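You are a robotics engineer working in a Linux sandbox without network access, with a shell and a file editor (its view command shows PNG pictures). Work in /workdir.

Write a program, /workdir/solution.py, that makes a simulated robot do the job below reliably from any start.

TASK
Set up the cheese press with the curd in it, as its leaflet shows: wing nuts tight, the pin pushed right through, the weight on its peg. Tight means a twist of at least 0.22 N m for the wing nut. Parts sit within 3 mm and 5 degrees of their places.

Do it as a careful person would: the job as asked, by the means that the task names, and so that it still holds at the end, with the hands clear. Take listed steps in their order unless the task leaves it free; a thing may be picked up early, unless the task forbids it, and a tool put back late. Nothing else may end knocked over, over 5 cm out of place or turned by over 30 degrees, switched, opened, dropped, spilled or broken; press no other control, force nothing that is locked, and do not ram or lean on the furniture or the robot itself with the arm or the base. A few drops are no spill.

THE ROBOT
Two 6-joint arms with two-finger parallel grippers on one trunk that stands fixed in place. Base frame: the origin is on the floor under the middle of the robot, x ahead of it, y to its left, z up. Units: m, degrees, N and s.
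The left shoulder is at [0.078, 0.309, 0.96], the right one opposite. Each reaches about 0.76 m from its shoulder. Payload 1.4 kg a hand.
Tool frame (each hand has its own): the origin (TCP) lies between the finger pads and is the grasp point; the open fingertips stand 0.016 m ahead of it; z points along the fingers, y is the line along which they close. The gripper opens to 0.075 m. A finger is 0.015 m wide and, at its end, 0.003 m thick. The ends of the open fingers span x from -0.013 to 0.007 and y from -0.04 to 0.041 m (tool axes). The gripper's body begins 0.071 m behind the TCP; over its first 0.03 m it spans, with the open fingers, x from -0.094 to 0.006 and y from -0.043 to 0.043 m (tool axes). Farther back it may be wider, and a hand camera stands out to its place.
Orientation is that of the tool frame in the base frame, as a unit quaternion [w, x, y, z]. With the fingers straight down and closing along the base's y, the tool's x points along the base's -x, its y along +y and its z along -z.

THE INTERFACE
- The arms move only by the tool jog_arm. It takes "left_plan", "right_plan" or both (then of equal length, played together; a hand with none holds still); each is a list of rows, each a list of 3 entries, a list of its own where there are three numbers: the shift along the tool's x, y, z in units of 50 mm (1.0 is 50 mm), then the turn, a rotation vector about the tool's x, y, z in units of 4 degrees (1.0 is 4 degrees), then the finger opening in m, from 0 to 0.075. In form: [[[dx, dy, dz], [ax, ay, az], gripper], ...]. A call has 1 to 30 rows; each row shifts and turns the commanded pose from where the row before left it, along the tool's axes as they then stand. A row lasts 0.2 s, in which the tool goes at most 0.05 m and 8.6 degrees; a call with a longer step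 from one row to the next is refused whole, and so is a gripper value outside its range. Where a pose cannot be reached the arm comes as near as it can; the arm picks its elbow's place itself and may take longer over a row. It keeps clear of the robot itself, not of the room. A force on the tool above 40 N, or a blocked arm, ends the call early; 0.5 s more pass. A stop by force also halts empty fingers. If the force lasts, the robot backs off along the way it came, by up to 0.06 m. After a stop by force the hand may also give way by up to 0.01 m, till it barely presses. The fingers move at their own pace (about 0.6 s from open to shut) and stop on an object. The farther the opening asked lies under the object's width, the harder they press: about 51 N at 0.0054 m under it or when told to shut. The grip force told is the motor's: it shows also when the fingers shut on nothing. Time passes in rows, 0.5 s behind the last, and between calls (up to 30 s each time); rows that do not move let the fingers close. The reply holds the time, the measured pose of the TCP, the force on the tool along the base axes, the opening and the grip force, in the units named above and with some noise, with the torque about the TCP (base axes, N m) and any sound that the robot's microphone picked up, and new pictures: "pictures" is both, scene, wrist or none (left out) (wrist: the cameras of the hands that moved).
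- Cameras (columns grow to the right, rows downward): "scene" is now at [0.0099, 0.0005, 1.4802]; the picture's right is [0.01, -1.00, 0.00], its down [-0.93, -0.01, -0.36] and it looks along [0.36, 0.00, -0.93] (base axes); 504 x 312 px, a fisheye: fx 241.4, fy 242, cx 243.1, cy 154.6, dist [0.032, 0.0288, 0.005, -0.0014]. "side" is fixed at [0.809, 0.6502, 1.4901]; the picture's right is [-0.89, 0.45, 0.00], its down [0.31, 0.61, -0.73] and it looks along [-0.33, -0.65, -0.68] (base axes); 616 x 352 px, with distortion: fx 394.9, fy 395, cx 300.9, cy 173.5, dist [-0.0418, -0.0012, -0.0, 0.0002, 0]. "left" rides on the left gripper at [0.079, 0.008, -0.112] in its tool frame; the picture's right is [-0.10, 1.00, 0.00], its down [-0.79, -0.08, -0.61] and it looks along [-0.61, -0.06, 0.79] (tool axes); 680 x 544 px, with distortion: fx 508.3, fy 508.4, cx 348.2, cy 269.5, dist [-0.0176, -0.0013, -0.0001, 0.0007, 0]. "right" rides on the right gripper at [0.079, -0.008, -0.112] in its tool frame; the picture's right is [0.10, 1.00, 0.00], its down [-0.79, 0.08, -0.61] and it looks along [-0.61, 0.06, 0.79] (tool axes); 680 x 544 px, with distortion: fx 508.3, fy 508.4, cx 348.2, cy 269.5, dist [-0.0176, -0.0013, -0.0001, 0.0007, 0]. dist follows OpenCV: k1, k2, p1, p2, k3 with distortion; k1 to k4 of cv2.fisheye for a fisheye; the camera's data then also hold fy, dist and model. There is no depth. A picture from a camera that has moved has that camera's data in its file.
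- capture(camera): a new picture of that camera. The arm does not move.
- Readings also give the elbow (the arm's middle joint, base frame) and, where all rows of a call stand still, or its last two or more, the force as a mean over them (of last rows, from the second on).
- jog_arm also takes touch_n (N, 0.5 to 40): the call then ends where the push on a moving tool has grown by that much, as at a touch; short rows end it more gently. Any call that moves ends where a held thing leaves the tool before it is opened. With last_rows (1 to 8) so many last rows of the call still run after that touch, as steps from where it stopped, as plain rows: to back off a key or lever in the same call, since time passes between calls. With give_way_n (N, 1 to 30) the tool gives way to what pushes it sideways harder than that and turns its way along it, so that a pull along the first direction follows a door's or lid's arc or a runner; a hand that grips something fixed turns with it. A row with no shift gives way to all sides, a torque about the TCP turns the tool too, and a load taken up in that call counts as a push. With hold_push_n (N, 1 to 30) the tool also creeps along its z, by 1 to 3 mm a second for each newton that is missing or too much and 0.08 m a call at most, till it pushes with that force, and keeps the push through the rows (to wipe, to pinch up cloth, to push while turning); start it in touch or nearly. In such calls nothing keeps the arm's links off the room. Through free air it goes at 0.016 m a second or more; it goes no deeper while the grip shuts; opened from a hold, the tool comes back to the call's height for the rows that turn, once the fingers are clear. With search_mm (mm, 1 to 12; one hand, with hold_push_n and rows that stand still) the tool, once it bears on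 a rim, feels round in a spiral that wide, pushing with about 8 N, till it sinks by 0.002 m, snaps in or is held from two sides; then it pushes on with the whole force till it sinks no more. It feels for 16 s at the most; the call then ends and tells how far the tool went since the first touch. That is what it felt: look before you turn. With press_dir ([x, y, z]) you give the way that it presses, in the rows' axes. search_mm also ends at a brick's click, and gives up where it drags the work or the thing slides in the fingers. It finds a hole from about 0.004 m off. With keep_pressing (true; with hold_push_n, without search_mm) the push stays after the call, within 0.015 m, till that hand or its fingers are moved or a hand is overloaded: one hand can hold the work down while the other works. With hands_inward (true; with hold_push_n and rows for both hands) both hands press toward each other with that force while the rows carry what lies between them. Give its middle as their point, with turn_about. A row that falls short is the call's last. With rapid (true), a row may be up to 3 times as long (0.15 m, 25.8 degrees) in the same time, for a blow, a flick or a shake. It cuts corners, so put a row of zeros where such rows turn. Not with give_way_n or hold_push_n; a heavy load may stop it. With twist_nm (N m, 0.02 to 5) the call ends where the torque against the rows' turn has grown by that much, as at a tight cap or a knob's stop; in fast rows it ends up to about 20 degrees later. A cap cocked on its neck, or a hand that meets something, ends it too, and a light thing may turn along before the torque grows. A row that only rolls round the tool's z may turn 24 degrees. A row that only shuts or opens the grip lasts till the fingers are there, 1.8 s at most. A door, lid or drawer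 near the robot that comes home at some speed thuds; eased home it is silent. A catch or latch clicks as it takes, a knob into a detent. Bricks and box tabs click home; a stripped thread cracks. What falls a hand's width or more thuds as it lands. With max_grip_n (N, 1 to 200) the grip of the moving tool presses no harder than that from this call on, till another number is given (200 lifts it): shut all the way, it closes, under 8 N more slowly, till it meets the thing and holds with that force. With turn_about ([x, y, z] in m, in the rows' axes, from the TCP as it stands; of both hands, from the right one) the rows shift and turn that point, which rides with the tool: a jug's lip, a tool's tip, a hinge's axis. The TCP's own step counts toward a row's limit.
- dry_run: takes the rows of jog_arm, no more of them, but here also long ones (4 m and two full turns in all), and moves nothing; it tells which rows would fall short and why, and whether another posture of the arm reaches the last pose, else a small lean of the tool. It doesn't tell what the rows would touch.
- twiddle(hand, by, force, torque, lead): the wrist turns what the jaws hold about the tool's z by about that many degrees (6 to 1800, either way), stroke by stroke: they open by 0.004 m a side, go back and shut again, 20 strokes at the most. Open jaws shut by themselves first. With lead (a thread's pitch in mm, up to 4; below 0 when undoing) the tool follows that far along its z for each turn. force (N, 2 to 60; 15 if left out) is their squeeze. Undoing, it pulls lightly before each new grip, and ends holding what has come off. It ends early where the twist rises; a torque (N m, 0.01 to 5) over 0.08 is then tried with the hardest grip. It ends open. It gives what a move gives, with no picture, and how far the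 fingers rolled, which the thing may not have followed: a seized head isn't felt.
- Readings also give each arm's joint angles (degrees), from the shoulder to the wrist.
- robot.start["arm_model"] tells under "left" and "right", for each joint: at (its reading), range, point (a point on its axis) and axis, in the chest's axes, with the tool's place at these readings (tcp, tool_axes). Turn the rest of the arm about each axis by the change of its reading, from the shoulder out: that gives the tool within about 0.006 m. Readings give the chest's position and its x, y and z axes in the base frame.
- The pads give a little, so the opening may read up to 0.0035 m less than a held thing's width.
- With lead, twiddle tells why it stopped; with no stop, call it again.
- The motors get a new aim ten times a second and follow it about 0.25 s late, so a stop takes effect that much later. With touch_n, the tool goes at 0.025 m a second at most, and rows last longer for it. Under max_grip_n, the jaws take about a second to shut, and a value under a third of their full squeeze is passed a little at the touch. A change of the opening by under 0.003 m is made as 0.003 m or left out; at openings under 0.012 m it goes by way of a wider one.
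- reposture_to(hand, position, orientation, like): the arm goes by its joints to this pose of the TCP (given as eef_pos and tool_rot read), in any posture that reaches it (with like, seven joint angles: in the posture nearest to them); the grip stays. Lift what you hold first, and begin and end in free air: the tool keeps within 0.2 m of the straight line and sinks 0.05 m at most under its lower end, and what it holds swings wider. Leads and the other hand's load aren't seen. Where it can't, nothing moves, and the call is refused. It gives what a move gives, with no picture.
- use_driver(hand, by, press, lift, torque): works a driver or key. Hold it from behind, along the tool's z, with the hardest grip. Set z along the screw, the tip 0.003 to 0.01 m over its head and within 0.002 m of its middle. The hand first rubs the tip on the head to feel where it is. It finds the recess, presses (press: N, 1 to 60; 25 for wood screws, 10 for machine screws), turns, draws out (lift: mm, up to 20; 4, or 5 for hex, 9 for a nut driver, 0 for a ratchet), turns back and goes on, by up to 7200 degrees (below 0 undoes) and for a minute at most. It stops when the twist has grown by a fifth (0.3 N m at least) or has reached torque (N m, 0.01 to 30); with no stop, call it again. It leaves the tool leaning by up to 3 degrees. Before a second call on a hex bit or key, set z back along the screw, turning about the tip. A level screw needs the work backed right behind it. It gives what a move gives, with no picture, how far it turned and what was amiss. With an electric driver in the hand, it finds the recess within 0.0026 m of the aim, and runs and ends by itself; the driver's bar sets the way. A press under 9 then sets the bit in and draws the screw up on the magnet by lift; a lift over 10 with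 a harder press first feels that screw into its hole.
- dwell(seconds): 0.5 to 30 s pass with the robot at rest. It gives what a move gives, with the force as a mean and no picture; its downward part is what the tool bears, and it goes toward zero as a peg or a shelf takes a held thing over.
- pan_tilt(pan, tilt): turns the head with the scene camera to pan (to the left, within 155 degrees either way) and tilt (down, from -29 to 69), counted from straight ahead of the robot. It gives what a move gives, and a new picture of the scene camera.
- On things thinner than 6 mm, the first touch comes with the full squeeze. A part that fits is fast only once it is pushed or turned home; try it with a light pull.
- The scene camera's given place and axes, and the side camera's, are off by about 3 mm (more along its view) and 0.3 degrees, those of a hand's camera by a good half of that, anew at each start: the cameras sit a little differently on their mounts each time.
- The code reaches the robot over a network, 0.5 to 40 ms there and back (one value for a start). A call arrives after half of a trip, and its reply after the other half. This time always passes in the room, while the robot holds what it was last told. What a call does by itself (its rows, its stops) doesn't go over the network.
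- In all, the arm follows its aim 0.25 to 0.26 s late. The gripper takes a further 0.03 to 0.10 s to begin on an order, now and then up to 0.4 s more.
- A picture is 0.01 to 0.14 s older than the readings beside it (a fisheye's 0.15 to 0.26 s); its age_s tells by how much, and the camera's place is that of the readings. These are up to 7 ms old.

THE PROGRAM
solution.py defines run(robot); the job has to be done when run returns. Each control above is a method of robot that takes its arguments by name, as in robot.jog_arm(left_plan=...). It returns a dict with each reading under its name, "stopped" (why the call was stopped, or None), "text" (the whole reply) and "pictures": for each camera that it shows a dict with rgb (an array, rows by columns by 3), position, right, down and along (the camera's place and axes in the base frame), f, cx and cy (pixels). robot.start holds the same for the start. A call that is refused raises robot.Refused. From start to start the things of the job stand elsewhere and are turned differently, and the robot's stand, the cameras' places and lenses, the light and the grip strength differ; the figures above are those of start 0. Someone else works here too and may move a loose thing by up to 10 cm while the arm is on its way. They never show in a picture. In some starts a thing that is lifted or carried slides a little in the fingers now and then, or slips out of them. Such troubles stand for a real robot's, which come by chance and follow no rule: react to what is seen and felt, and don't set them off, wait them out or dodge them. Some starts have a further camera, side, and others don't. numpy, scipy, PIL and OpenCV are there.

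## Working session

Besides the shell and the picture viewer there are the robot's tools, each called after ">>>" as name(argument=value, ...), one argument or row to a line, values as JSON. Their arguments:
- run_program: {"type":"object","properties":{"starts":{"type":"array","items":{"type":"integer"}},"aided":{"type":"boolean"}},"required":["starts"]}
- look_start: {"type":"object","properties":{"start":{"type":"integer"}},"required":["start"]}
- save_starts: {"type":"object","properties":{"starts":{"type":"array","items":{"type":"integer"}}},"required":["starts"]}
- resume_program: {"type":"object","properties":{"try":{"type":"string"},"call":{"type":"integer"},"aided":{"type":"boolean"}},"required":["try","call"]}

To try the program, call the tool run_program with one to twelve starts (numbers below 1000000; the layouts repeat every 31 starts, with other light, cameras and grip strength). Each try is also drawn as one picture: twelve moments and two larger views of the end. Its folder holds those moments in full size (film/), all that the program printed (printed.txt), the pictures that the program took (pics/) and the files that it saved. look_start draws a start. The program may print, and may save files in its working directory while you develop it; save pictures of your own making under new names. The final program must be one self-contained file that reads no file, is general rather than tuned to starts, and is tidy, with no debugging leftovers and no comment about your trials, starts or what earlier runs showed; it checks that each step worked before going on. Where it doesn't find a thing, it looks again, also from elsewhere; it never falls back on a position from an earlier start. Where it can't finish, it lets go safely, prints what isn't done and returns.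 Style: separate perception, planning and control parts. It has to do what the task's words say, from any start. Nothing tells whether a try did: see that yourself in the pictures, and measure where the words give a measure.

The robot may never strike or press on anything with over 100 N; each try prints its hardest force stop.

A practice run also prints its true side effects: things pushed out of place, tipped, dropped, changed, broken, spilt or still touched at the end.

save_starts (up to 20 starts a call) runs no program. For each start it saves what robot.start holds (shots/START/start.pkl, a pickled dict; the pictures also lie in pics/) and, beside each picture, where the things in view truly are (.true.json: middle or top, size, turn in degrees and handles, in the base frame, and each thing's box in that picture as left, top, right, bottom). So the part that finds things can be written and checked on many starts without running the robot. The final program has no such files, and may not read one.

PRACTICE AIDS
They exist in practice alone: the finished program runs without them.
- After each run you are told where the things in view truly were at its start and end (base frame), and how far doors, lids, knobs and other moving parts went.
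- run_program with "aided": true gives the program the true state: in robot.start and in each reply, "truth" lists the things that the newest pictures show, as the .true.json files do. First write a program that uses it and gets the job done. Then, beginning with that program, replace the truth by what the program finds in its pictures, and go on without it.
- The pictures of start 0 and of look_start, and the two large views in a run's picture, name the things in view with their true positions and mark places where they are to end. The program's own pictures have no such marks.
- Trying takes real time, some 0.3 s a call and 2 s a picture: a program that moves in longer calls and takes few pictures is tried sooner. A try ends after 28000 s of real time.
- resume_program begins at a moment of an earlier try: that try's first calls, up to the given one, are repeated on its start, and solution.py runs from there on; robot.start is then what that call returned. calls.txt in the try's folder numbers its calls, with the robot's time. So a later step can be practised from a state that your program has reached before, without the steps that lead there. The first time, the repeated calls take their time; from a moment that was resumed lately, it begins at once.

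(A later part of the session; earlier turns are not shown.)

```bash
cd /workdir && cat src/80_hands.py
```

```text
class Hands:
    """What the two hands can do with the things of a scene."""

    PARK = np.array([-22, 4, 98, 75, 90, 0]) * DEG

    def __init__(self, robot):
        self.rig, self.docking = Rig(robot), None
        self.arms = self.rig.arms
        self.scene = Scene({hand: arm.limb for hand, arm in self.arms.items()})

    def space(self, arm, **options):
        return Space(self.scene, arm.hand, self.rig.postures(), **options)

    def partner(self, arm):
        return self.arms[other_than(arm.hand)]

    def move(self, arm, joints, close=()):
        """Goes round what is in the way."""
        probes, ends, detours = hand_probes(arm.opening or arm.gap, self.scene.held(arm.hand)), (arm.joints(), joints), []
        space = self.space(arm, close=[*close, *self.nearby(arm, probes)])
        for _ in range(3):
            if stops := space.route(*ends, probes, detours=detours):
                return self.rig.travel(arm, stops)
            detours = [stop for end in ends for stop in space.detours(end, probes)]
        raise Trouble(f"the {arm.hand} arm finds no free way")

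    def nearby(self, arm, probes):
        points = carry(arm.tool(), probes)
        return [thing for thing in self.scene.things if thing.parent not in HANDS
                and thing.shape.distance(carry(inverse(thing.pose()), points)).min() < 0.01]

    def park(self, *arms):
        for arm in arms or self.arms.values():
            if effort(arm.joints(), self.PARK) > 0.15:
                self.move(arm, self.PARK)

    def parked(self):
        """The postures of the arms when they are out of each other's way."""
        return {hand: Posture(arm.limb, self.PARK, 0, WIDE_OPEN) for hand, arm in self.arms.items()}

    # ---- Looking ----

    def look_round(self, count):
        """Pictures of the whole table from both hands, taken from above whatever may stand on it."""
        scene, views = self.scene, []
        cells = np.pad(scene.cells(0.03), ((0, 0), (0, 1)), constant_values=TABLE_TOP + 0.02)
        middle = np.mean([board.middle()[1] for board in scene.all("board")])
        for hand, arm in self.arms.items():
            arm.opening = WIDE_OPEN
            own = cells[((cells[:, 1] - middle) * arm.limb.side > -0.12) & (cells[:, 0] < 0.77)]
            for joints in survey_postures(self.space(arm), self.rig.lenses[hand], own, arm.joints(), count, scene.rng):
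                with contextlib.suppress(Trouble):
                    self.move(arm, joints)
                    views.append(self.rig.look(hand))
            self.park(arm)
        return views

    def watch(self, arm, points, eyes, distances, later=(), screens=()):
        """Takes the hand's camera to where it shows the points, across the way in which the eyes look."""
        probes = hand_probes(WIDE_OPEN)
        if self.space(arm).room(arm.joints()[None], probes)[0] < 0.02:
            self.park(arm)
        arm.opening, screens = WIDE_OPEN, [*screens, *self.partner(arm).posture.bodies()]
        for joints in viewpoints(self.space(arm, later=later), self.rig.lenses[arm.hand], points, screens, eyes,
                                 self.scene.rng, distances)[:10]:
            if self.space(arm).route(arm.joints(), joints, probes, [0.018]):
                try:
                    self.move(arm, joints)
                    return True
                except Trouble:
                    self.park(arm)
        return False

    def inspect(self, thing, radius):
        """Looks for a thing from two or three sides, within a radius of where it was."""
        middle, views = thing.middle(), []
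        arm = min(self.arms.values(), key=lambda arm: (bool(self.scene.held(arm.hand)), norm(arm.chain.foot - middle)))
        self.park(self.partner(arm))
        points = np.vstack([carry(thing.pose(), at_most(thing.shape.sparse, 24)[0]),
                            middle + grid(*[both(radius / 2)] * 2, [0])])
        screens = [(t.shape, t.pose(self.rig.postures())) for t in self.scene.things
                   if t is not thing and t.kind != "board"]
        far = 0.2 + 0.6 * (radius + thing.shape.reach)
        for count in range(3):
            if self.watch(arm, points, [view.pose()[:3, 3] for view in views], (far, far + 0.1), screens=screens):
                views.append(self.rig.look(arm.hand))
            if count and views and self.scene.locate(thing, views, radius):
                return True
        return False

    # ---- Taking and letting go ----

    def track(self, arm, thing):
        """Looks at a thing in front of the hand; False if it is no longer there."""
        views = [self.rig.look(arm.hand)]
        if thing.parent:
            self.scene.catch(*self.scene.all("base"), views, self.scene.press())
        return self.scene.catch(thing, views) > 0.33

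    def reach_for(self, arm, thing, take):
        """Brings the open fingers round a thing; False if it is no longer where it was."""
        def tool():
            return thing.pose() @ take.take

        def miss(short):
            return norm(carry(arm.tool(), stroke.focus) - carry(stroke.before(tool(), short), stroke.focus))

        if not self.scene.held(other_than(arm.hand)):
            self.park(self.partner(arm))
        arm.opening = take.pinch.opening
        self.move(arm, arm.reaching(tool() @ shift(-Z * BACK)), [thing])
        if not self.track(arm, thing):
            return False
        thing.recentre()
        stroke = Stroke(arm.chain, tool(), tool()[:3, 2], grid([0], both(arm.opening / 2), [FINGERTIP]), 0.028)
        for allowed in np.linspace(2, 4, 8) * MM:
            self.rig.stroke(arm, stroke, tool(), stroke.length)
            if not self.track(arm, thing):
                return False
            if miss(stroke.length) < allowed + MM:
                self.rig.stroke(arm, stroke, tool())
                arrived = miss(0) < allowed
                if not self.track(arm, thing) or miss(0) < allowed + arrived * take.pinch.width / 15:
                    return True
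                self.rig.glide(arm, stroke.before(tool(), BACK))
        raise Trouble(f"the fingers do not get round the {thing.kind}")

    def holds(self, arm):
        """Whether the hand's camera shows its part between the fingers."""
        thing = self.scene.held(arm.hand)
        return self.scene.catch(thing, [self.rig.look(arm.hand)], [thing]) > 0.25

    def pick(self, thing, take):
        """Takes a thing and lifts it; False if it is no longer where it was."""
        arm = self.arms[take.hand]
        self.scene.failed_takes.append(thing.pose() @ take.take)
        there = self.reach_for(arm, thing, take)
        if there:
            tool, lying = arm.tool(), thing.pose()
            self.rig.grip(arm, 0, SQUEEZE.get(thing.kind, 25))
            take.attach(thing, tool, arm.gap)
            arm.burden = BURDEN.get(thing.kind, 0)
            self.rig.advance(arm, Z * BACK, 0.008)
            if not self.holds(arm):
                self.rig.glide(arm, shift(Z * 0.002) @ tool)
                thing.assume(lying, FREE)
                self.let_go(arm)
                raise Trouble(f"the {thing.kind} is not in the hand as it should be")
        self.scene.failed_takes.pop()
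        return there

    def let_go(self, arm):
        """Eases the grip, opens the fingers a little and draws them back."""
        width, arm.burden = arm.gap, 0
        self.rig.relax(arm)
        for spare in (0.003, 0.006, 0.009, 0.016) if width > 0.04 else (0.016,):
            self.rig.grip(arm, min(WIDE_OPEN, width + spare))
        self.rig.advance(arm, -0.035 * arm.tool()[:3, 2], 0.007)

    def put_down(self, arm, stage):
        thing = self.scene.held(arm.hand)
        costs = stage.table(self.space(arm, close=self.scene.press()), inverse(thing.local())[None], arm.gap)[0]
        if costs.min() == np.inf:
            raise Trouble(f"the {thing.kind} cannot be put down as it is held")
        pose = stage.poses[np.argmin(costs)]
        tool = shift(-Z * 0.002) @ pose @ inverse(thing.local())
        self.move(arm, arm.reaching(shift(Z * 0.032) @ tool), [thing])
        stroke = Stroke(arm.chain, tool, -Z, carry(thing.local(), thing.shape.middle)[None], 0.016)
        self.rig.stroke(arm, stroke, tool, stroke.length)
        self.scene.follow([self.rig.look(arm.hand)], [thing])
        self.rig.stroke(arm, stroke, shift(-Z * 0.002) @ pose @ inverse(thing.local()))
        thing.assume(pose, FREE)
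        self.let_go(arm)

    def drag(self, base, take, way, after):
        """Pulls the base by a rod, unless it is no longer where it was."""
        arm = self.arms[take.hand]
        if not self.reach_for(arm, base, take):
            return
        self.rig.grip(arm, 0, SQUEEZE["base"])
        last = shift(way) @ arm.tool()
        path = arm.line(arm.tool(), last, 0.008)
        extras = [arm.exerting(joints, 5 * unit(way), arm.chain.tool(joints)[:3, 3]) for joints in path]
        self.rig.send({arm: arm.glide_rows(path, extras) + arm.still(1)}, may_stop=True)
        base.assume(levelled(shift((arm.tool() - last)[:3, 3]) @ after), LEVEL)
        self.let_go(arm)

    # ---- Fitting parts ----

    def present(self, arm, seat):
        """Brings the held part in front of its seat."""
        scene = self.scene
        self.docking = docking = Docking(self.space(arm, close=scene.press()), scene.held(arm.hand),
                                         scene.all(seat.host)[0], seat, arm.gap)
        self.move(arm, arm.reaching(docking.tool(seat.depth + 0.02)), scene.press())
        if not self.holds(arm):
            raise Trouble(f"the {docking.thing.kind} has slipped")
        self.rig.glide(arm, docking.tool(seat.depth + 0.015))
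        self.attend(arm)

    def attend(self, arm):
        """Brings the other hand's camera to where it sees the part meet its fit."""
        scene, docking, postures, watcher = self.scene, self.docking, self.rig.postures(), self.partner(arm)
        last = docking.tool(docking.drop)
        later = np.nan_to_num(arm.chain.solve(np.array([last, last @ shift(-Z * 0.035)])))
        screens = [(t.shape, t.pose(postures)) for t in scene.press() + [docking.thing]]
        eyes = [arm.limb.camera.pose(postures)[:3, 3]]
        for last_try in (False, False, True):
            watching = self.watch(watcher, docking.sights(scene.press()), eyes, (0.22, 0.48), later, screens)
            docking.eyes = HANDS if watching else [arm.hand]
            with contextlib.suppress(() if last_try else Trouble):
                return self.measure(14)
            eyes.append(watcher.limb.camera.pose(self.rig.postures())[:3, 3])

    def measure(self, reach=8):
        """Looks how the held part stands to its seat."""
        scene, thing, (base,) = self.scene, self.docking.thing, self.scene.all("base")
        views, things = [self.rig.look(hand) for hand in self.docking.eyes], scene.press() + [thing]
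        scene.follow(views, [base, thing], things, (reach, reach // 2))
        for doubted, least in ((base, 0.5), (thing, 0.22)):
            if scene.fit(doubted, views) < GOOD_FIT and scene.catch(doubted, views, things) < least:
                raise Trouble(f"the {doubted.kind} is not where it should be")
        scene.follow(views, things, things, (3, 3))
        return self.docking.errors(self.rig.postures())

    def enter(self, arm):
        """Lines the part up in front of its fit and makes the stroke that brings it in."""
        def tool():
            return shift(docking.trim) @ docking.tool(max(seat.depth - seat.entry, docking.drop - 0.5 * MM))

        docking, seat = self.docking, self.docking.seat
        stroke = Stroke(arm.chain, tool(), -docking.way(), carry(docking.thing.local(), seat.foci), seat.entry + 0.011)
        self.rig.stroke(arm, stroke, tool(), seat.entry + 0.011)
        self.measure()
        for allowed in np.linspace(1, 1.8, 4) * MM + norm(docking.trim):
            self.rig.stroke(arm, stroke, tool(), seat.entry + 0.007)
            if self.measure()[1] < allowed:
                break
        self.rig.stroke(arm, stroke, tool())
        if seat.push:
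            self.rig.scrub(arm, tool(), stroke.focus, stroke.way, seat.push)

    def sink(self, arm):
        """Works the part along its fit for as long as it goes, only a little at a time till it is surely in."""
        docking, depth = self.docking, self.docking.seat.depth
        last, (lift, aside, _) = depth + 0.5 * MM, self.measure()
        while docking.drop + 0.0015 < lift < last - MM and aside < 0.003:
            bite, size = (0.06, 1) if lift < depth - 0.004 else (0.007, 0.8)
            self.rig.ease(arm, docking.tool(lift), docking.tool(max(docking.drop - 0.003, lift - bite)), 0.003, size)
            last, (lift, aside, _) = lift, self.measure()
        return lift, aside

    def insert(self, arm):
        """Brings the part in, as far as it is to go before it is let go."""
        depth, end = self.docking.seat.depth, self.docking.drop
        for allowed in np.linspace(1.8, 3, 8) * MM:
            self.enter(arm)
            lift, aside = self.sink(arm)
            if lift < end + np.clip((depth - end) / 5, 0.002, 0.006) and aside < allowed:
                return
            self.docking.missed(self.rig.postures(), self.scene.rng)
            self.back_out(arm)
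        raise Trouble(f"the {self.docking.thing.kind} does not go into its place")

    def back_out(self, arm):
        docking, depth = self.docking, self.docking.seat.depth
        if docking.thing.kind == "pin" and docking.errors(self.rig.postures())[0] < depth - 0.003:
            self.wriggle(arm, depth)
        lift, aside, _ = docking.errors(self.rig.postures())
        if lift < depth + 0.01 and aside < 0.02:
            self.rig.advance(arm, docking.way() * (depth + 0.012 - lift))

    def leave(self, arm):
        """Lets go of a part in its seat, and looks whether it stays there."""
        docking, self.docking = self.docking, None
        docking.settle(self.rig.postures())
        try:
            self.let_go(arm)
        except Trouble:
            self.park(self.partner(arm), arm)
        if not self.scene.confirm(docking.thing, [self.rig.look(hand) for hand in docking.eyes]):
            raise Trouble(f"the {docking.thing.kind} does not sit well")

    # ---- The pin ----

    def wriggle_rows(self, arm, push):
        lift = self.docking.errors(self.rig.postures())[0]
        return arm.wriggle_rows(self.docking.tool(lift), self.docking.pose(lift)[:3, 3], -push * self.docking.way())

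    def wriggle(self, arm, end):
        """Twists the pin along its tight fit to a lift, or as far as it goes; a plain push would shove the press.

        Tells the lift, which is infinite if the pin is not in its hole.
        """
        lift, aside, _ = self.measure()
        sense, lifts = np.sign(lift - end), []
        while sense * (lift - end) > 0 and aside < 0.0025 and (len(lifts) < 3 or sense * (lifts[-3] - lift) > MM):
            lifts.append(lift)
            self.rig.send({arm: self.wriggle_rows(arm, sense * PIN_PUSH)})
            lift, aside, _ = self.measure()
        self.rig.relax(arm)
        return lift if aside < 0.0025 else np.inf

    def start_pin(self, arm):
        """Brings the pin through the first cheek of the fork, up to the lever."""
        for _ in range(8):
            self.enter(arm)
            if self.wriggle(arm, AT_LEVER) < self.docking.seat.depth - 0.004:
                return
            self.docking.missed(self.rig.postures(), self.scene.rng)
            self.back_out(arm)
        raise Trouble("the pin does not find the hole in the fork")

    def thread_lever(self, arm):
        """The other hand holds the lever level, and shifts it to and fro till the pin finds its hole."""
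        def level(shifts):
            lowered = shift(np.outer(shifts, X) - Z * MM) @ turn(-Y * 1.2 * DEG, seat.foci[0])
            return bridge.pose() @ seat.pose @ lowered @ inverse(lever.local())

        helper, (lever,), bridge = self.partner(arm), self.scene.all("lever"), self.docking.host
        seat = next(seat for seat in seats() if seat.kind == "lever")
        take = Levelling(self.scene, self.rig.postures(), helper.hand).best(arm.joints())
        if not self.reach_for(helper, lever, take):
            raise Trouble("the lever is not in its fork")
        try:
            self.rig.grip(helper, 0, 10)
            lever.assume(inverse(helper.tool()) @ lever.pose(), spread_of(0.6, 0.3), helper.hand, seat.foci[0])
            self.scene.follow([self.rig.look(helper.hand)], [lever])
            for sweep in np.minimum(np.arange(7) * 0.75, 3) * MM:
                self.rig.settle(helper, level([0])[0])
                centres = helper.centres(level(sweep * np.sin(np.linspace(0, 2 * np.pi, 24))))
                self.rig.send({arm: self.wriggle_rows(arm, PIN_PUSH), helper: helper.hum_rows(centres, 0.9)})
                if self.measure()[0] < IN_LEVER:
                    break
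        finally:
            threaded = self.docking.errors(self.rig.postures())[0] < IN_LEVER
            lever.assume(seat.pose if threaded else seat.tipping @ seat.pose, PINNED if threaded else seat.spread,
                         bridge, seat.foci[0])
            self.let_go(helper)

    def insert_pin(self, arm):
        """Works the pin through the fork and the lever till its head meets the fork."""
        pin = self.docking.thing
        pin.assume(pin.local(), spread_of(0.7, 0.6), arm.hand, pin.pivot)
        self.start_pin(arm)
        lift = AT_LEVER
        for _ in range(4):
            if lift > IN_LEVER:
                with contextlib.suppress(Trouble):
                    self.thread_lever(arm)
                self.attend(arm)
            lift = self.wriggle(arm, -MM)
            if lift < 0.0025:
                return
        raise Trouble("the pin does not go right through")

    # ---- The wing nuts ----

    def screw(self, nut, take, angle):
        """One stroke on a nut; True once it is down on the bridge and tight."""
        arm, rig = self.arms[take.hand], self.rig
        if not self.reach_for(arm, nut, take):
            raise Trouble("the nut is not on its rod")
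        rig.grip(arm, 0, 20)
        if arm.gap < take.pinch.width - 0.006:
            self.let_go(arm)
            return False
        start, gap, axis = arm.tool(), thread_left(nut), pose_of(nut.parent.pose()[:3, :3], nut.pose()[:3, 3])
        tight = rig.wind(arm, axis, angle, (7.4 if gap > LAST_TURN else 3.5) * DEG, 0.2) and gap < 2 * LAST_TURN
        if tight:
            rig.grip(arm, 0, 200)
            rig.relax(arm)
            tight = rig.wind(arm, axis, 18 * DEG, 0.8 * DEG, FIRM_TWIST)
        turned = -rotation_vector(arm.tool() @ inverse(start))[2]
        turned = (turned + np.pi / 2) % (2 * np.pi) - np.pi / 2
        nut.assume(nut.local() @ shift(-Z * turned * PITCH * MM / (2 * np.pi)) @ turn(-Z * turned), ON_THREAD, nut.parent)
        self.scene.follow([rig.look(arm.hand)], [nut.parent, nut])
        self.let_go(arm)
        return tight

    # ---- After a mishap ----

    def disengage(self):
        """Takes the hands away from whatever they touch; a part that is still held stays in its hand."""
        for arm in sorted(self.arms.values(), key=lambda arm: bool(self.scene.held(arm.hand))):
            thing = self.scene.held(arm.hand)
            with contextlib.suppress(Trouble):
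                if thing and not self.holds(arm) and arm.gap < 0.003:
                    self.scene.things.remove(thing)
                    self.let_go(arm)
                elif thing and self.docking:
                    self.docking.eyes = [arm.hand]
                    self.back_out(arm)
                elif not thing and not arm.opening:
                    self.let_go(arm)
            with contextlib.suppress(Trouble):
                self.park(arm)
        self.docking = None
        self.park()

    def unload(self, arm):
        """Puts the held part on a free place: as it should stand if that can be done, else as it is held."""
        thing = self.scene.held(arm.hand)
        mover = Mover(self.scene, self.rig.postures(), thing)
        try:
            self.put_down(arm, mover.staging())
        except Trouble:
            if not thing.parent:
                raise
            self.put_down(arm, mover.as_held())
```

```bash
cd /workdir && cat tmp/m3.py dev/harness.py dev/fake.py dev/dry.py dev/x_run.py; cat lg ck tmp/two.sh
```

```text
import sys; sys.path.insert(0,'/workdir/dev')
from hv import *
ims = []
for a in sys.argv[1:]:
    if '_start' in a: run = a; continue
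    n, _, kind = a.partition(':'); sc, views, free, seen, _ = get(run, n); t = sc.all(kind)[0] if kind else free[-1]
    for x in sc.things: x.shape = x.shape if x.kind == 'curd' else SHAPES[x.kind]
    if t.kind == 'dish' and t.parent in HANDS: t.error.spread[3] = max(t.error.spread[3], 5 * DEG)
    P = t.pose(views[-1].postures); f0 = sc.fit(t, views); t0 = time.process_time(); f = sc.catch(t, views, seen); D = inverse(P) @ t.pose(views[-1].postures)
    print(run, n, t.kind, f'{f0:.2f} -> {f:.2f}', 'moved', (carry(D, t.shape.middle) - t.shape.middle) / MM, rotation_vector(D) / DEG, f'cpu {time.process_time() - t0:.1f}')
    ims.append(viz.overlay(views[-1], seen or sc.things, sc.things, None, None, 390, label=f'{n}'))
viz.sheet(ims, 4)


# ---------------- dev harness ----------------
import pickle, sys, types, os, time, glob, io
np.set_printoptions(suppress=True, precision=1, linewidth=200)
_G = globals(); _PIN = dict(PINCHES, N=NUT_PINCHES, L=LEVELLING_PINCHES)
class _P(pickle.Pickler):
    def persistent_id(self, o):
        if isinstance(o, type) and _G.get(o.__name__) is o and o.__module__ == __name__: return ('g', o.__name__)
        if o is pose_of: return ('g', 'pose_of')
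        if isinstance(o, Shape) and o in SHAPES.values(): return ('s', next(k for k, v in SHAPES.items() if v is o))
        if isinstance(o, Pinch): return ('p', *next((k, v.index(o)) for k, v in _PIN.items() if o in v))
        if o is _S.get('robot'): return ('r',)
        if isinstance(o, Sheet): return ('n',)
class _U(pickle.Unpickler):
    def persistent_load(self, p):
        return _G[p[1]] if p[0] == 'g' else SHAPES[p[1]] if p[0] == 's' else _PIN[p[1]][p[2]] if p[0] == 'p' else _S.get('robot') if p[0] == 'r' else None
_S = {'n': 0, 'robot': object()}
def _vget(v):
    return dict(lens=v.lens, camera=v.camera, postures=v.postures, png=cv2.imencode('.png', v.rgb, [cv2.IMWRITE_PNG_COMPRESSION, 1])[1])
def _vset(v, d):
    l = d['lens']; rgb = cv2.imdecode(d['png'], 1)
    View.__init__(v, dict(rgb=rgb, f=1, cx=0, cy=0), d['camera'], {}); v.lens, v.postures = l, d['postures']
View.__getstate__, View.__setstate__ = _vget, _vset
Table.__getstate__ = lambda t: {k: v for k, v in t.__dict__.items() if k not in ('sheet', 'blue')}
def dump(o, path):
    with open(path, 'wb') as f: _P(f).dump(o)
def undump(path):
    with open(path, 'rb') as f: return _U(f).load()
def now(): return _S['job'].rig.reading['t']
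_print = print
def say(*a):
    with open('log.txt', 'a') as f: _print(f'{now():.0f}', *a, file=f)
    if a and a[0] == 'END': _print(*a, flush=True)
def print(*a, **k): say('!!', *a) if 'job' in _S and not k else _print(*a, **k)
def checkpoint(label, **extra):
    job = _S['job']; job.rig.note(job.rig.robot.dwell(seconds=0.5)); job.rig.reading = {k: v for k, v in job.rig.reading.items() if k != 'pictures'}
    dump((job, label, extra), f'ck_{now():.1f}_{label}.pkl'); say('== CK', label, 'call', job.rig.calls, 'cpu %.0f' % time.process_time())
class Tap:
    def __init__(s, robot): s._r = robot; s.start = robot.start; s.Refused = robot.Refused
    def __getattr__(s, name):
        def call(**k):
            r = getattr(s._r, name)(**k); rig = _S['job'].rig; rig.calls = getattr(rig, 'calls', 0) + 1
            notes = [l for l in r.get('text', '').split('\n') if (l.split(':')[0] not in r or isinstance(r[l.split(':')[0]], str)) and l.strip() and 'stops so far' not in l]
            if notes and name != 'capture': say('  NOTE', name, ' | '.join(notes)[:400].replace('; the commanded pose is now the measured one', ''), *[r[h + '_wrist_torque'] for h in HANDS if 'twist_nm' in k and h + '_plan' in k])
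            return r
        return call
def begin(robot):
    robot = _S['robot'] = Tap(robot); t = robot.start['t']
    if t < 0.01:
        _S['job'] = Job(robot); return _S['job'], None, {}
    start = os.getcwd().split('_start')[-1].split('_')[0]
    found = sorted((abs(float(os.path.basename(p).split('_')[1]) - t) > 0.2, -os.path.getmtime(p), p) for p in glob.glob(f'/workdir/runs/*_start{start}*/ck_*.pkl'))
    for bad, _, path in found:
        job, label, extra = undump(path)
        off = max(norm(np.array(job.rig.reading[h + '_eef_pos']) - robot.start[h + '_eef_pos']) for h in HANDS)
        if off < 0.002 or bad: break
    print('resume', path, t, 'off %.1f mm' % (off / MM)); assert not bad
    fresh = seats()
    for a, b in zip(fresh, job.seats): a.thing = b.thing
    for a in job.rig.arms.values():
        if not hasattr(a, 'friction'): a.friction, a.play = Friction(), np.zeros(6)
    for x in job.scene.things: x.shape = x.shape if x.parent in HANDS and x.kind == 'curd' else SHAPES[x.kind]
    job.scene.__dict__.setdefault("failed_takes", []); job.seats = fresh; _S['job'] = job
    job.rig.calls = min((abs(float(c[1]) - t), int(c[0])) for c in map(str.split, open(os.path.dirname(path) + '/calls.txt')) if c[3] == 'dwell')[1]
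    return job, label, extra
_follow = Scene.follow
def _logged(self, views, free, seen=None, reaches=(8, 4, 3)):
    if 'job' not in _S: return _follow(self, views, free, seen, reaches)
    before = [t.middle(views[-1].postures) for t in free]
    _follow(self, views, free, seen, reaches)
    if free and _S.get('log', True) and not (seen and len(free) > 1 and reaches != (3, 3)):
        _S['n'] += 1; t = free[-1]; dump((self, views, free, seen, reaches), f'v{_S["n"]:03d}.pkl')
        _S['last'] = f'v{_S["n"]} {t.kind} fit ' + '/'.join('%.2f' % self.fit(t, [v]) for v in views)
        if not seen or len(free) == 1: say(' ', _S['last'], 'moved', (t.middle(views[-1].postures) - before[-1]) / MM)
Scene.follow = _logged
_catch = Scene.catch
def _caught(self, thing, views, seen=None):
    if 'job' not in _S: return _catch(self, thing, views, seen)
    before = thing.middle(views[-1].postures); log, _S['log'] = _S.get('log', True), False
    r = _catch(self, thing, views, seen); _S['log'] = log
    _S['n'] += 1; dump((self, views, [thing], seen, ()), f'v{_S["n"]:03d}.pkl')
    say(f'  v{_S["n"]} catch {thing.kind} {r:.2f} moved', (thing.middle(views[-1].postures) - before) / MM); return r
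Scene.catch = _caught
def trace(cls, name, show):
    f = getattr(cls, name)
    def g(self, *a, **k):
        r = f(self, *a, **k); s = show(self, r, *a, **k)
        if s: say(s)
        return r
    setattr(cls, name, g)
def _tools(h): return ' '.join(f'{k[0]}{(a.joints() / DEG).round().astype(int)}' for k, a in h.arms.items())
trace(Hands, 'measure', lambda s, r, *a, **k: f'  {_S["last"]} lift {r[0]/MM:.1f}/{s.docking.seat.depth/MM:.0f} aside {s.docking.offsets(s.rig.postures())[1].ravel()/MM} tilt {r[2]/DEG:.1f} inhand {s.docking.thing.error.value[:3]/MM}{s.docking.thing.error.value[3:]/DEG} base {s.scene.all("base")[0].error.value[[0, 1, 5]] / [MM, MM, DEG]}')
trace(Scene, 'confirm', lambda s, r, t, v: f'confirm {t.kind} {r} fit {s.fit(t, v):.2f} local {t.local()[:3, 3] / MM}')
trace(Levelling, 'best', lambda s, r, q: f'level {r.hand} pinch {LEVELLING_PINCHES.index(r.pinch)} cost {r.cost:.1f} with gap {s.table(q[None]).min():.1f}')
trace(Turning, 'take', lambda s, r, nut: f'turn {r[0].hand} pinch {NUT_PINCHES.index(r[0].pinch)} cost {r[0].cost * r[1] - 8:.1f} tilt {angle_between(r[0].take[:3, 2], -Z)/DEG:.0f} angle {r[1]/DEG:.0f}')
trace(Rig, 'settle', lambda s, r, arm, tool: f'    settle {(arm.tool() - tool)[:3, 3]/MM}')
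trace(Rig, 'grip', lambda s, r, a, o, f=None: f'  grip {a.hand} gap {a.gap/MM:.1f} force {s.reading[a.hand + "_gripper_force"]}' if o == 0 else '')
trace(Mover, 'plan', lambda s, r, g: f'plan {s.kind} {r[0].hand} pinch {PINCHES[s.kind].index(r[0].pinch)} cost {r[0].cost:.1f} tilt {angle_between((s.thing.pose() @ r[0].take)[:3, 2], -Z)/DEG:.0f}' + ('' if r[1].exact else ' -> stage'))
trace(Hands, 'inspect', lambda s, r, t, rad: f'inspect {t.kind} {r} at {t.middle()/MM} yaw {np.arctan2(t.pose()[1,0], t.pose()[0,0])/DEG:.1f} tilt {angle_between(t.pose()[:3,2], Z)/DEG:.1f}')
trace(Drag, 'grasp', lambda s, r, p, rod, way, after: r.hand and f'drag {r.hand} rod {rod/MM:.0f} way {way/MM} cost {r.cost:.1f} z {r.pinch.point[2]/MM:.0f} from {s.base.pose()[:2,3]/MM} {np.arctan2(s.base.pose()[1,0], s.base.pose()[0,0])/DEG:.1f} to {after[:2,3]/MM} {np.arctan2(after[1,0], after[0,0])/DEG:.1f}')
trace(Hands, 'reach_for', lambda s, r, arm, t, take: f'  reach {r} miss {(inverse(t.pose() @ take.take) @ arm.tool())[:3, 3] / MM}')
trace(Rig, 'stroke', lambda s, r, arm, st, tool, short=0: f'    stroke {short/MM:.0f} miss {(carry(arm.tool(), st.focus) - carry(st.before(tool, short), st.focus))/MM}')
trace(Hands, 'screw', lambda s, r, nut, take, a: f'screw {r} angle {a/DEG:.0f} gap {nut.local()[2,3]/MM - BRIDGE_TOP:.2f}')
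trace(Rig, 'wind', lambda s, r, arm, *a: f'    wind {r} read {s.reading[arm.hand + "_wrist_torque"][2]} q6 {arm.joints()[5] / DEG:.1f}')
trace(Rig, 'scrub', lambda s, r, *a: '    scrub')
trace(Scene, 'review', lambda s, r, v: 'review ' + ', '.join(f'{t.kind} {(t.middle()/MM).round().astype(int)} {s.fit(t, v):.2f}' for t in s.loose() if t.kind != 'board'))
trace(Hands, 'watch', lambda s, r, *a, **k: '' if r else '  NO VIEWPOINT')
"""kinematic stand-in for the robot: catches bugs before a real run"""
import pickle,sys,numpy as np
sys.path.insert(0,'/workdir/dev'); import lib as L
from scipy.spatial.transform import Rotation
class Fake:
    class Refused(Exception): pass
    width=0.01
    def __init__(s,n):
        s.n=n
        s.start=pickle.load(open(f'/workdir/shots/{n}/start.pkl','rb')); s.r={k:v for k,v in s.start.items() if k!='pictures'}; s.r['text']=''; s.r['stopped']=None
        s.c={h:L.Chain(s.start,h) for h in L.HANDS}; s.T={h:L.read_tool(s.start,h) for h in L.HANDS}; s.q={h:s.c[h].solve(s.T[h]) for h in L.HANDS}
    def jog_arm(s,left_plan=None,right_plan=None,**k):
        for h,rows in(('left',left_plan),('right',right_plan)):
            if not rows: continue
            assert len(rows)<=30
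            for d,w,g in rows:
                assert np.linalg.norm(d)<=1.0 and np.linalg.norm(w)*4<=(8.6 if np.hypot(w[0],w[1])>1e-9 else 24) and 0<=g<=0.075
                s.T[h]=s.T[h]@L.pose_of(L.rotation(np.array(w)*4*L.DEG),np.array(d)*0.05); c=s.c[h].solve(s.T[h]); assert np.isfinite(c).all()
                p=np.array([0.45,1.4,1.2,1.1,0.8,0.95])*L.DEG; s.q[h]=np.clip(s.q[h],c-p,c+p); s.r['t']+=0.2
            T=s.c[h].tool(s.q[h]); x,y,z,w=Rotation.from_matrix(T[:3,:3]).as_quat()
            s.r.update({h+'_eef_pos':T[:3,3],h+'_tool_rot':[w,x,y,z],h+'_joint angles':np.insert(s.q[h]/L.DEG,2,0),h+'_finger_gap':max(g,s.width if g==0 else 0),h+'_mean force':[0,0,0]})
        s.r['t']+=0.5; s.r['stopped']='twist' if 'twist_nm' in k and np.random.rand()<0.3 else None
        for h in L.HANDS: s.r[h+'_wrist_torque']=[0,0,0.6]
        if s.r['stopped']: h='left' if left_plan else 'right'; s.T[h]=s.c[h].tool(s.q[h])
        s.r.setdefault("x",0); return dict(s.r)
    def capture(s,camera): return dict(pictures=s.start['pictures'])
    def pan_tilt(s,**k): s.r.setdefault("x",0); return dict(s.r)
    dwell=twiddle=pan_tilt
    def reposture_to(s,hand,**k): s.T[hand]=s.c[hand].tool(s.q[hand]); s.r["stopped"]=None; return dict(s.r)
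"""dry run without perception: dry.py [-v] START|ckpath ...  (runs /workdir/solution.py's run on the kinematic fake)"""
import sys, os, runpy, pickle, traceback; sys.path[:0] = ['/workdir/dev', '/workdir/tmp']
import numpy as np, fake
def dry(arg, verbose):
    G = {'__name__': 'sol'}; exec(compile(open('/workdir/solution.py').read(), 'solution.py', 'exec'), G); S = G['_S']
    s = int(arg.split('_start')[1].split('/')[0]) if '/' in arg else int(arg)
    robot = fake.Fake(s % 31); DEG = G['DEG']
    class V:
        def __init__(v, cam, post): v.camera, v.postures = cam, post
        def pose(v): return v.camera.pose(v.postures)
    G['Rig'].look = lambda r, h: V(r.arms[h].limb.camera, r.postures())
    G['Scene'].follow = lambda *a, **k: None; G['Scene'].review = lambda *a: None; G['Scene'].catch = G['Scene'].fit = lambda *a: 1; G['Scene'].locate = lambda *a: True; S['last'] = ''
    G['Rig'].scrub = lambda *a: None; G['BURDEN'].clear(); ex = G['Arm'].exerting; G['Arm'].exerting = lambda a, q, f, *r: ex(a, q, f, *r) * (np.linalg.norm(f) < 4)
    G['checkpoint'] = lambda label, **k: G['say']('== CK', label) if verbose else None
    if not verbose:
        G['say'] = lambda *a: print(*[str(x)[:110] for x in a]) if any(w in str(a) for w in os.environ.get('SHOW', '!!,NO VIEW,stage,level').split(',')) else None
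    reach = G['Hands'].reach_for
    def reach_for(h, arm, t, take): robot.width = take.pinch.width - 0.001; return reach(h, arm, t, take)
    G['Hands'].reach_for = reach_for
    def begin(_):
        S['robot'] = robot
        if '/' in arg:
            job, label, extra = G['undump'](arg); fresh = G['seats']()
            for a, b in zip(fresh, job.seats): a.thing = b.thing
            job.seats = fresh; job.scene.__dict__.setdefault("failed_takes", [])
            for h, a in job.rig.arms.items():
                if not hasattr(a, 'friction'): a.friction, a.play = G['Friction'](), np.zeros(6)
                robot.T[h], robot.q[h] = a.command_pose.copy(), a.posture.read.copy()
            robot.r.update(job.rig.reading)
        else:
            import sv
            _, sc, _ = sv.found(s); job, label, extra = G['Job'](robot), 'survey', {}; job.done = 1
            job.scene.table.__dict__.update(near=sc.table.near, left=sc.table.left, right=sc.table.right, leaflets=sc.table.leaflets)
            S['job'] = job; job.scene.unseen_height = 0.16; job.hands.park(); job.scene.unseen_height = 0
            job.scene.things = [G['Thing'](t.kind, t.pose(), G['FREE']) for t in sc.things]
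        S['job'] = job
        return job, label, extra
    rec = G['Job'].recover
    def recover(job):
        if job.mishaps == 1: G['dump']((job, 'fail', {}), f'/workdir/tmp/j/base_start{s}/fail.pkl')
        rec(job)
    G['Job'].recover = recover
    G['begin'] = begin; t0 = os.times()[0]
    try: G['run'](robot)
    except Exception: print(traceback.format_exc()[-900:])
    print(f'--- {s}: t {robot.r["t"]:.0f} cpu {os.times()[0]-t0:.0f} done {sum(bool(x.thing) for x in S["job"].seats)}', flush=True)
if __name__ == '__main__':
    os.chdir('/workdir/tmp')
    for a in sys.argv[1:]:
        if a != '-v': dry(a, '-v' in sys.argv)
UNTIL = 99
def run(robot):
    job, label, extra = begin(robot); steps = job.steps()[:UNTIL]; Job.TRIES = 3
    while job.done < len(steps) and job.attempt(*steps[job.done]):
        job.done += 1; checkpoint(f'{job.done}{steps[job.done - 1][0].split()[-1]}')
    say('END', job.done, 'of', len(steps), 'mishaps', job.mishaps)
#!/bin/bash
# lg RUN FROM TO [grep -vE pattern]
f=$(ls -d /workdir/runs/$1*| tail -1); f=$( [ -f $f/log.txt ] && echo $f/log.txt || echo $f/printed.txt )
awk -v a=$2 -v b=$3 '$1>=a && $1<=b' $f | grep -vE "${4:-stroke|stops so far}" | tr -s ' ' | sed -E 's/\[ /[/g; s/ \]/]/g' | cut -c1-${W:-150}
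#!/usr/bin/env python3
import sys, glob, os
for d in sorted(glob.glob(f'/workdir/runs/{sys.argv[1]}*')):
    calls = [l.split() for l in open(d + '/calls.txt')]
    out = []
    for p in sorted(glob.glob(d + '/ck_*.pkl'), key=lambda p: float(os.path.basename(p).split('_')[1])):
        _, t, label = os.path.basename(p)[:-4].split('_')
        out.append(f"{label}:{min((abs(float(c[1]) - float(t)), int(c[0])) for c in calls if c[3] == 'dwell')[1]}")
    print(os.path.basename(d), *out)
#!/bin/bash
# two.sh SCRIPT [PATTERN]: run over all cached layouts on 2 CPUs
export OMP_NUM_THREADS=1 OPENBLAS_NUM_THREADS=1; cd /workdir
f() { for s in "$@"; do echo "${P//@/$s}"; done; }; P=${2:-@}
L=(${LAY:-$(ls tmp/j | grep survey | sed 's/.*start//' | sort -n)}); n=$(( (${#L[@]} + 1) / 2 ))
python $1 $(f ${L[@]:0:$n}) > tmp/o1.txt 2>&1 & python $1 $(f ${L[@]:$n}) > tmp/o2.txt 2>&1; wait; cat tmp/o1.txt tmp/o2.txt
```

```bash
cd /workdir && sed -n 1,110p src/24_search.py; cat dev/hv.py; grep -n "class Take" -A32 src/52_moves.py
```

```text
def climb(score, spread, rng, rounds=7, count=80):
    """The best step near nought, by drawing steps from a cloud that follows the better ones."""
    mean, cloud = np.zeros(len(spread)), np.diag(np.square(spread))
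    for _ in range(rounds):
        steps = mean + rng.normal(size=(count, len(mean))) @ np.linalg.cholesky(cloud).T
        steps[0] = mean
        best = steps[np.argsort(-score(steps, mean))[:count // 8]]
        cloud, mean = 0.35 * cloud + 0.65 * (best - mean).T @ (best - mean) / len(best), best.mean(axis=0)
    return mean


def at_most(rows, count):
    """Every so many of the rows, and for how many each stands."""
    picked = np.linspace(0, len(rows) - 1, min(count, len(rows))).astype(int)
    return rows[picked], len(rows) / max(len(picked), 1)


def likeness(stuff):
    """How much each label speaks for a stuff."""
    akin = {"pale": {"brass": 0.2, "wood": -0.5}, "brass": {"pale": 0, "dark": 0, "red": -0.3},
            "red": {"dark": -0.2}, "grey": {"dark": -0.2}, "green": {"dark": 0}}.get(stuff, {})
    return np.float32([1 if other == stuff else akin.get(other, -0.8) for other in TINTS] + [0, 0])


class Sheet:
    """What is not yet explained in a view: its pixels' stuffs and the run of its edges."""

    def __init__(self, view, wood, floor=None):
        self.view, self.labels = view, view.labels(wood)
        if floor is not None:
            inside = np.zeros(self.labels.shape, np.uint8)
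            inside.ravel()[view.lens.index(carry(inverse(view.pose()), floor))] = 1
            inside[[0, -1]] = inside[:, [0, -1]] = 0
            self.labels[cv2.morphologyEx(inside, cv2.MORPH_CLOSE, np.ones((25, 25), np.uint8)) == 0] = UNKNOWN
        slopes = view.slopes.astype(np.float32)
        runs = slopes[..., 1:] / (slopes[..., :1] + 0.03 ** 2) * (self.labels != UNKNOWN)[..., None]
        self.runs = (127 * cv2.GaussianBlur(runs, (0, 0), 1.3)).astype(np.int8)

    def explain(self, thing):
        """Blots a thing out; what may lie on a flat one is kept."""
        covered = self.view.covered([(thing.shape, thing.pose(self.view.postures))], 2)
        if thing.kind in FLAT:
            shares = np.bincount(self.labels[covered], minlength=UNKNOWN + 1)
            covered &= ((shares > 0.12 * shares[:UNKNOWN].sum()) | (likeness(thing.shape.stuff) >= 0))[self.labels]
        self.runs[covered], self.labels[covered] = 0, UNKNOWN

    def colour_score(self, shape, poses, count=100):
        """Pixels for and against the shape's stuff under it, for poses in the camera's axes; and their sum."""
        eye = inverse(poses[0])[:3, 3]
        shown = np.sum((eye - shape.tinted[:, 0]) * shape.tinted[:, 1], axis=1) > 0
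        if shape.shiny:
            shown &= spin(self.view.pose() @ poses[0], shape.tinted[:, 1])[:, 2] > 0.2
        skin, share = at_most(shape.tinted[shown], count)
        points = carry(poses, skin[:, 0])
        areas = np.maximum(-np.sum(points * spin(poses, skin[:, 1]), axis=-1), 0) / np.maximum(points[..., 2], 0.05) ** 3
        areas *= share * (1.5 * shape.step * self.view.lens.focal[0]) ** 2
        labels = self.labels.ravel()[self.view.lens.index(points)]
        return np.sum(areas * likeness(shape.stuff)[labels], axis=1), np.sum(areas[0] * (labels[0] != UNKNOWN))

    def scores(self, shape, poses, count=120):
        """The same with its edges as well; its stuff just outside of its rim speaks against it."""
        line, lens = Outline(shape, np.eye(4), inverse(poses[0])[:3, 3]), self.view.lens
        rows, share = at_most(np.c_[line.points, line.tangents, line.out, line.trust], count)
        along = np.subtract(*lens.project(carry(poses[0], np.array([rows[:, :3] + rows[:, 3:6] * shape.step,
                                                                    rows[:, :3]])))) @ [1, 1j]
        weights = 6 * share * rows[:, 9] * np.abs(along)
        across = -np.exp(2j * np.angle(along))
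        index = lens.index(carry(poses, rows[:, :3]))
        runs, known = self.runs.reshape(-1, 2)[index], self.labels.ravel()[index] != UNKNOWN
        fits = ((runs[..., 0] * across.real + runs[..., 1] * across.imag) / 127 - 0.1) * known
        colour, area = self.colour_score(shape, poses)
        outside = (rows[:, :3] + 0.005 * rows[:, 6:9])[norm(rows[:, 6:9]) > 0]
        eye = np.broadcast_to(inverse(poses[0])[:3, 3], outside.shape)
        outside = outside[~shape.crossed(eye, 2 * (outside - eye), 0.003)]
        spilt = self.labels.ravel()[lens.index(carry(poses, outside))] == STUFFS.index(shape.stuff)
        colour = colour - 0.7 * area * spilt.sum(axis=1) / (len(outside) + 1)
        for point, stuff in shape.marks:
            spots = self.labels.ravel()[lens.index(carry(poses, point + grid(*[both(1.5 * MM)] * 2, [0])))]
            colour += area / len(shape.marks) * np.mean((spots == STUFFS.index(stuff)) - 0.3 * (spots < UNKNOWN), 1)
        return colour + fits @ weights, area + 0.5 * weights @ known[0]


FREE, LEVEL = spread_of(4, 8), spread_of([5, 5, 0.05], [0.02, 0.02, 5])
LOCATED = spread_of([3, 3, 1.2], [1.5, 1.5, 4])
GOOD_FIT = 0.6


class Search:
    """Finds things on the table by their colours and edges in a set of views."""

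    CELL = 0.006
    LEVELS = np.array([0.005, 0.014, 0.023, 0.031, 0.041, 0.054, 0.075])

    def __init__(self, scene, sheets, cells):
        self.scene, self.sheets = scene, sheets
        self.low, self.cells = cells.min(axis=0) - 0.16, cells
        self.size = tuple(np.round((cells.max(axis=0) + 0.16 - self.low) / self.CELL).astype(int) + 1)
        self.ground = scene.ground(cells)
        voxels = np.dstack([np.repeat(cells[:, None], len(self.LEVELS), 1), self.ground[:, None] + self.LEVELS])
        self.pixels = [s.view.lens.index(carry(inverse(s.view.pose()), voxels)) for s in sheets]

    def slots(self, places):
        return tuple(np.moveaxis(np.round((places - self.low) / self.CELL).astype(int), -1, 0))

    def evidence(self, stuff):
        """For each cell and level, how well the views agree that this stuff is there."""
        labels = np.array([sheet.labels.ravel()[pixels] for sheet, pixels in zip(self.sheets, self.pixels)])
        volume = np.zeros(self.size + (len(self.LEVELS),), np.float32)
"""viewer of logged fits:  hv.py RUN n[:half_mm] ...   (n = v-number; 'w' for half -> whole picture)"""
import sys; sys.path.insert(0,'/workdir/dev')
from hlib import *
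import hlib, viz
def rundir(r): return sorted(glob.glob(f'/workdir/runs/{r}*'))[-1]
def get(r,n): return undump(f'{rundir(r)}/v{int(n):03d}.pkl')
if __name__=='__main__':
    ims=[]; size=int(os.environ.get('S',400))
    for a in sys.argv[1:]:
        if '_start' in a: run=a; continue
        n,_,half=a.partition(':'); sc,views,free,seen,_r=get(run,n); t=free[-1]
        for v in views:
            c=t.middle(v.postures)
            if os.environ.get('AT'): c=carry(t.pose(v.postures),np.array(eval(os.environ['AT']))*MM)
            ims.append(viz.overlay(v,seen or sc.things,sc.things,None if half=='w' else c,float(half)*MM if half not in('','w') else t.shape.reach*1.4+0.01,size,label=f'{n} {v.camera.parent}',dots=not os.environ.get('RAW'),hand=bool(os.environ.get('HAND'))))
    viz.sheet(ims,min(len(ims),int(os.environ.get('N',4))))
275:class Take:
276-    """A hand's pinch on a part: the tool's pose in the part's axes, and the part's turn that the pinch counts from."""
277-
278-    def __init__(self, cost, hand=None, pinch=None, tool=np.eye(4), turned=np.eye(4)):
279-        self.cost, self.hand, self.pinch, self.take, self.turned = cost, hand, pinch, turned @ tool, turned
280-
281-    def attach(self, thing, tool, gap):
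282-        """The fingers have shut on the part: they centre it, turn it to their pads, and squash the curd."""
283-        pose, pinch = inverse(tool) @ thing.pose() @ self.turned, self.pinch
284-        closing = spin(pose, pinch.closing)
285-        roll = align(closing, Y * np.sign(closing[1])) * (0.7 if pinch.skew else 1)
286-        pose = turn(roll, carry(pose, pinch.point)) @ pose
287-        pose = shift(-Y * carry(pose, pinch.point)[1]) @ pose
288-        droop = max(5 if pinch.width < 0.005 else 1.5, 1.5 + pinch.skew / 3)
289-        thing.assume(pose, spread_of([2.5, 1, 2.5], [droop, 5, 2]), self.hand, inverse(pose)[:3, 3])
290-        thing.shape = squashed_curd(gap) if thing.kind == "curd" else thing.shape
291-
292-
293-class Mover:
294-    """Chooses the hand and the pinch that bring a part to a goal, by way of the table if need be."""
295-
296-    def __init__(self, scene, postures, thing):
297-        self.scene, self.postures, self.thing, self.kind = scene, postures, thing, thing.kind
298-        self.turns, self.placings = symmetries(thing.kind), {}
299-
300-    def placing(self, hand, pinch, goal, rows):
301-        """For these holds of a pinch, the cost of the best way to the goal."""
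302-        costs = self.placings.setdefault((hand, pinch, goal), np.full(len(pinch.holds), np.nan))
303-        new = rows[np.isnan(costs[rows])]
304-        if len(new):
305-            space = Space(self.scene, hand, self.postures, [self.thing], self.scene.press())
306-            costs[new] = goal.table(space, pinch.holds[new], pinch.width).min(axis=1)
307-        return pinch.cost + costs[rows]
```

```bash
cd /workdir && sed -i "s/s.r\['stopped'\]='twist' if/s.r['stopped']='torque' if/" dev/fake.py && ./build.sh dev/harness.py dev/x_run.py && export OMP_NUM_THREADS=1 OPENBLAS_NUM_THREADS=1 && python tmp/m3.py 050_start34 25 050_start39 31 050_start46 21 140 050_start47 26 050_start31 204 38 50 050_start58 111 113
```

```text
050_start34 25 dish 0.24 -> 0.25 moved [-0.12 -0.06 -0.15] [ 0.13  0.16 -0.05] cpu 0.3
050_start39 31 dish 0.29 -> 0.42 moved [1.68 0.4  1.46] [-1.84 -0.58  0.62] cpu 0.3
050_start46 21 dish 0.33 -> 0.34 moved [0.27 0.14 0.21] [ 0.53  0.02 -0.37] cpu 0.3
050_start46 140 pillar 0.44 -> 0.46 moved [ 3.63 -0.23 -0.06] [-0.03 -0.25  0.  ] cpu 0.3
050_start47 26 dish 0.37 -> 0.39 moved [ 0.69 -0.14 -0.58] [-0.68 -0.08  0.7 ] cpu 0.4
050_start31 204 pillar 0.60 -> 0.60 moved [ 0.01 -0.07  0.06] [0.08 0.1  0.02] cpu 1.4
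050_start31 38 mould 0.40 -> 0.40 moved [-1.82  1.16  0.19] [-0.15  0.06  0.03] cpu 0.8
050_start31 50 mould 0.31 -> 0.33 moved [-1.3   0.62  0.06] [-0.38  0.4   0.18] cpu 0.8
050_start58 111 pillar 0.41 -> 0.58 moved [ 5.36 -0.42 -2.11] [ 0.39 -8.4   0.12] cpu 0.2
050_start58 113 pillar 0.42 -> 0.43 moved [-1.18 -0.5  -1.47] [ 0.89 -0.96  0.48] cpu 0.2
```

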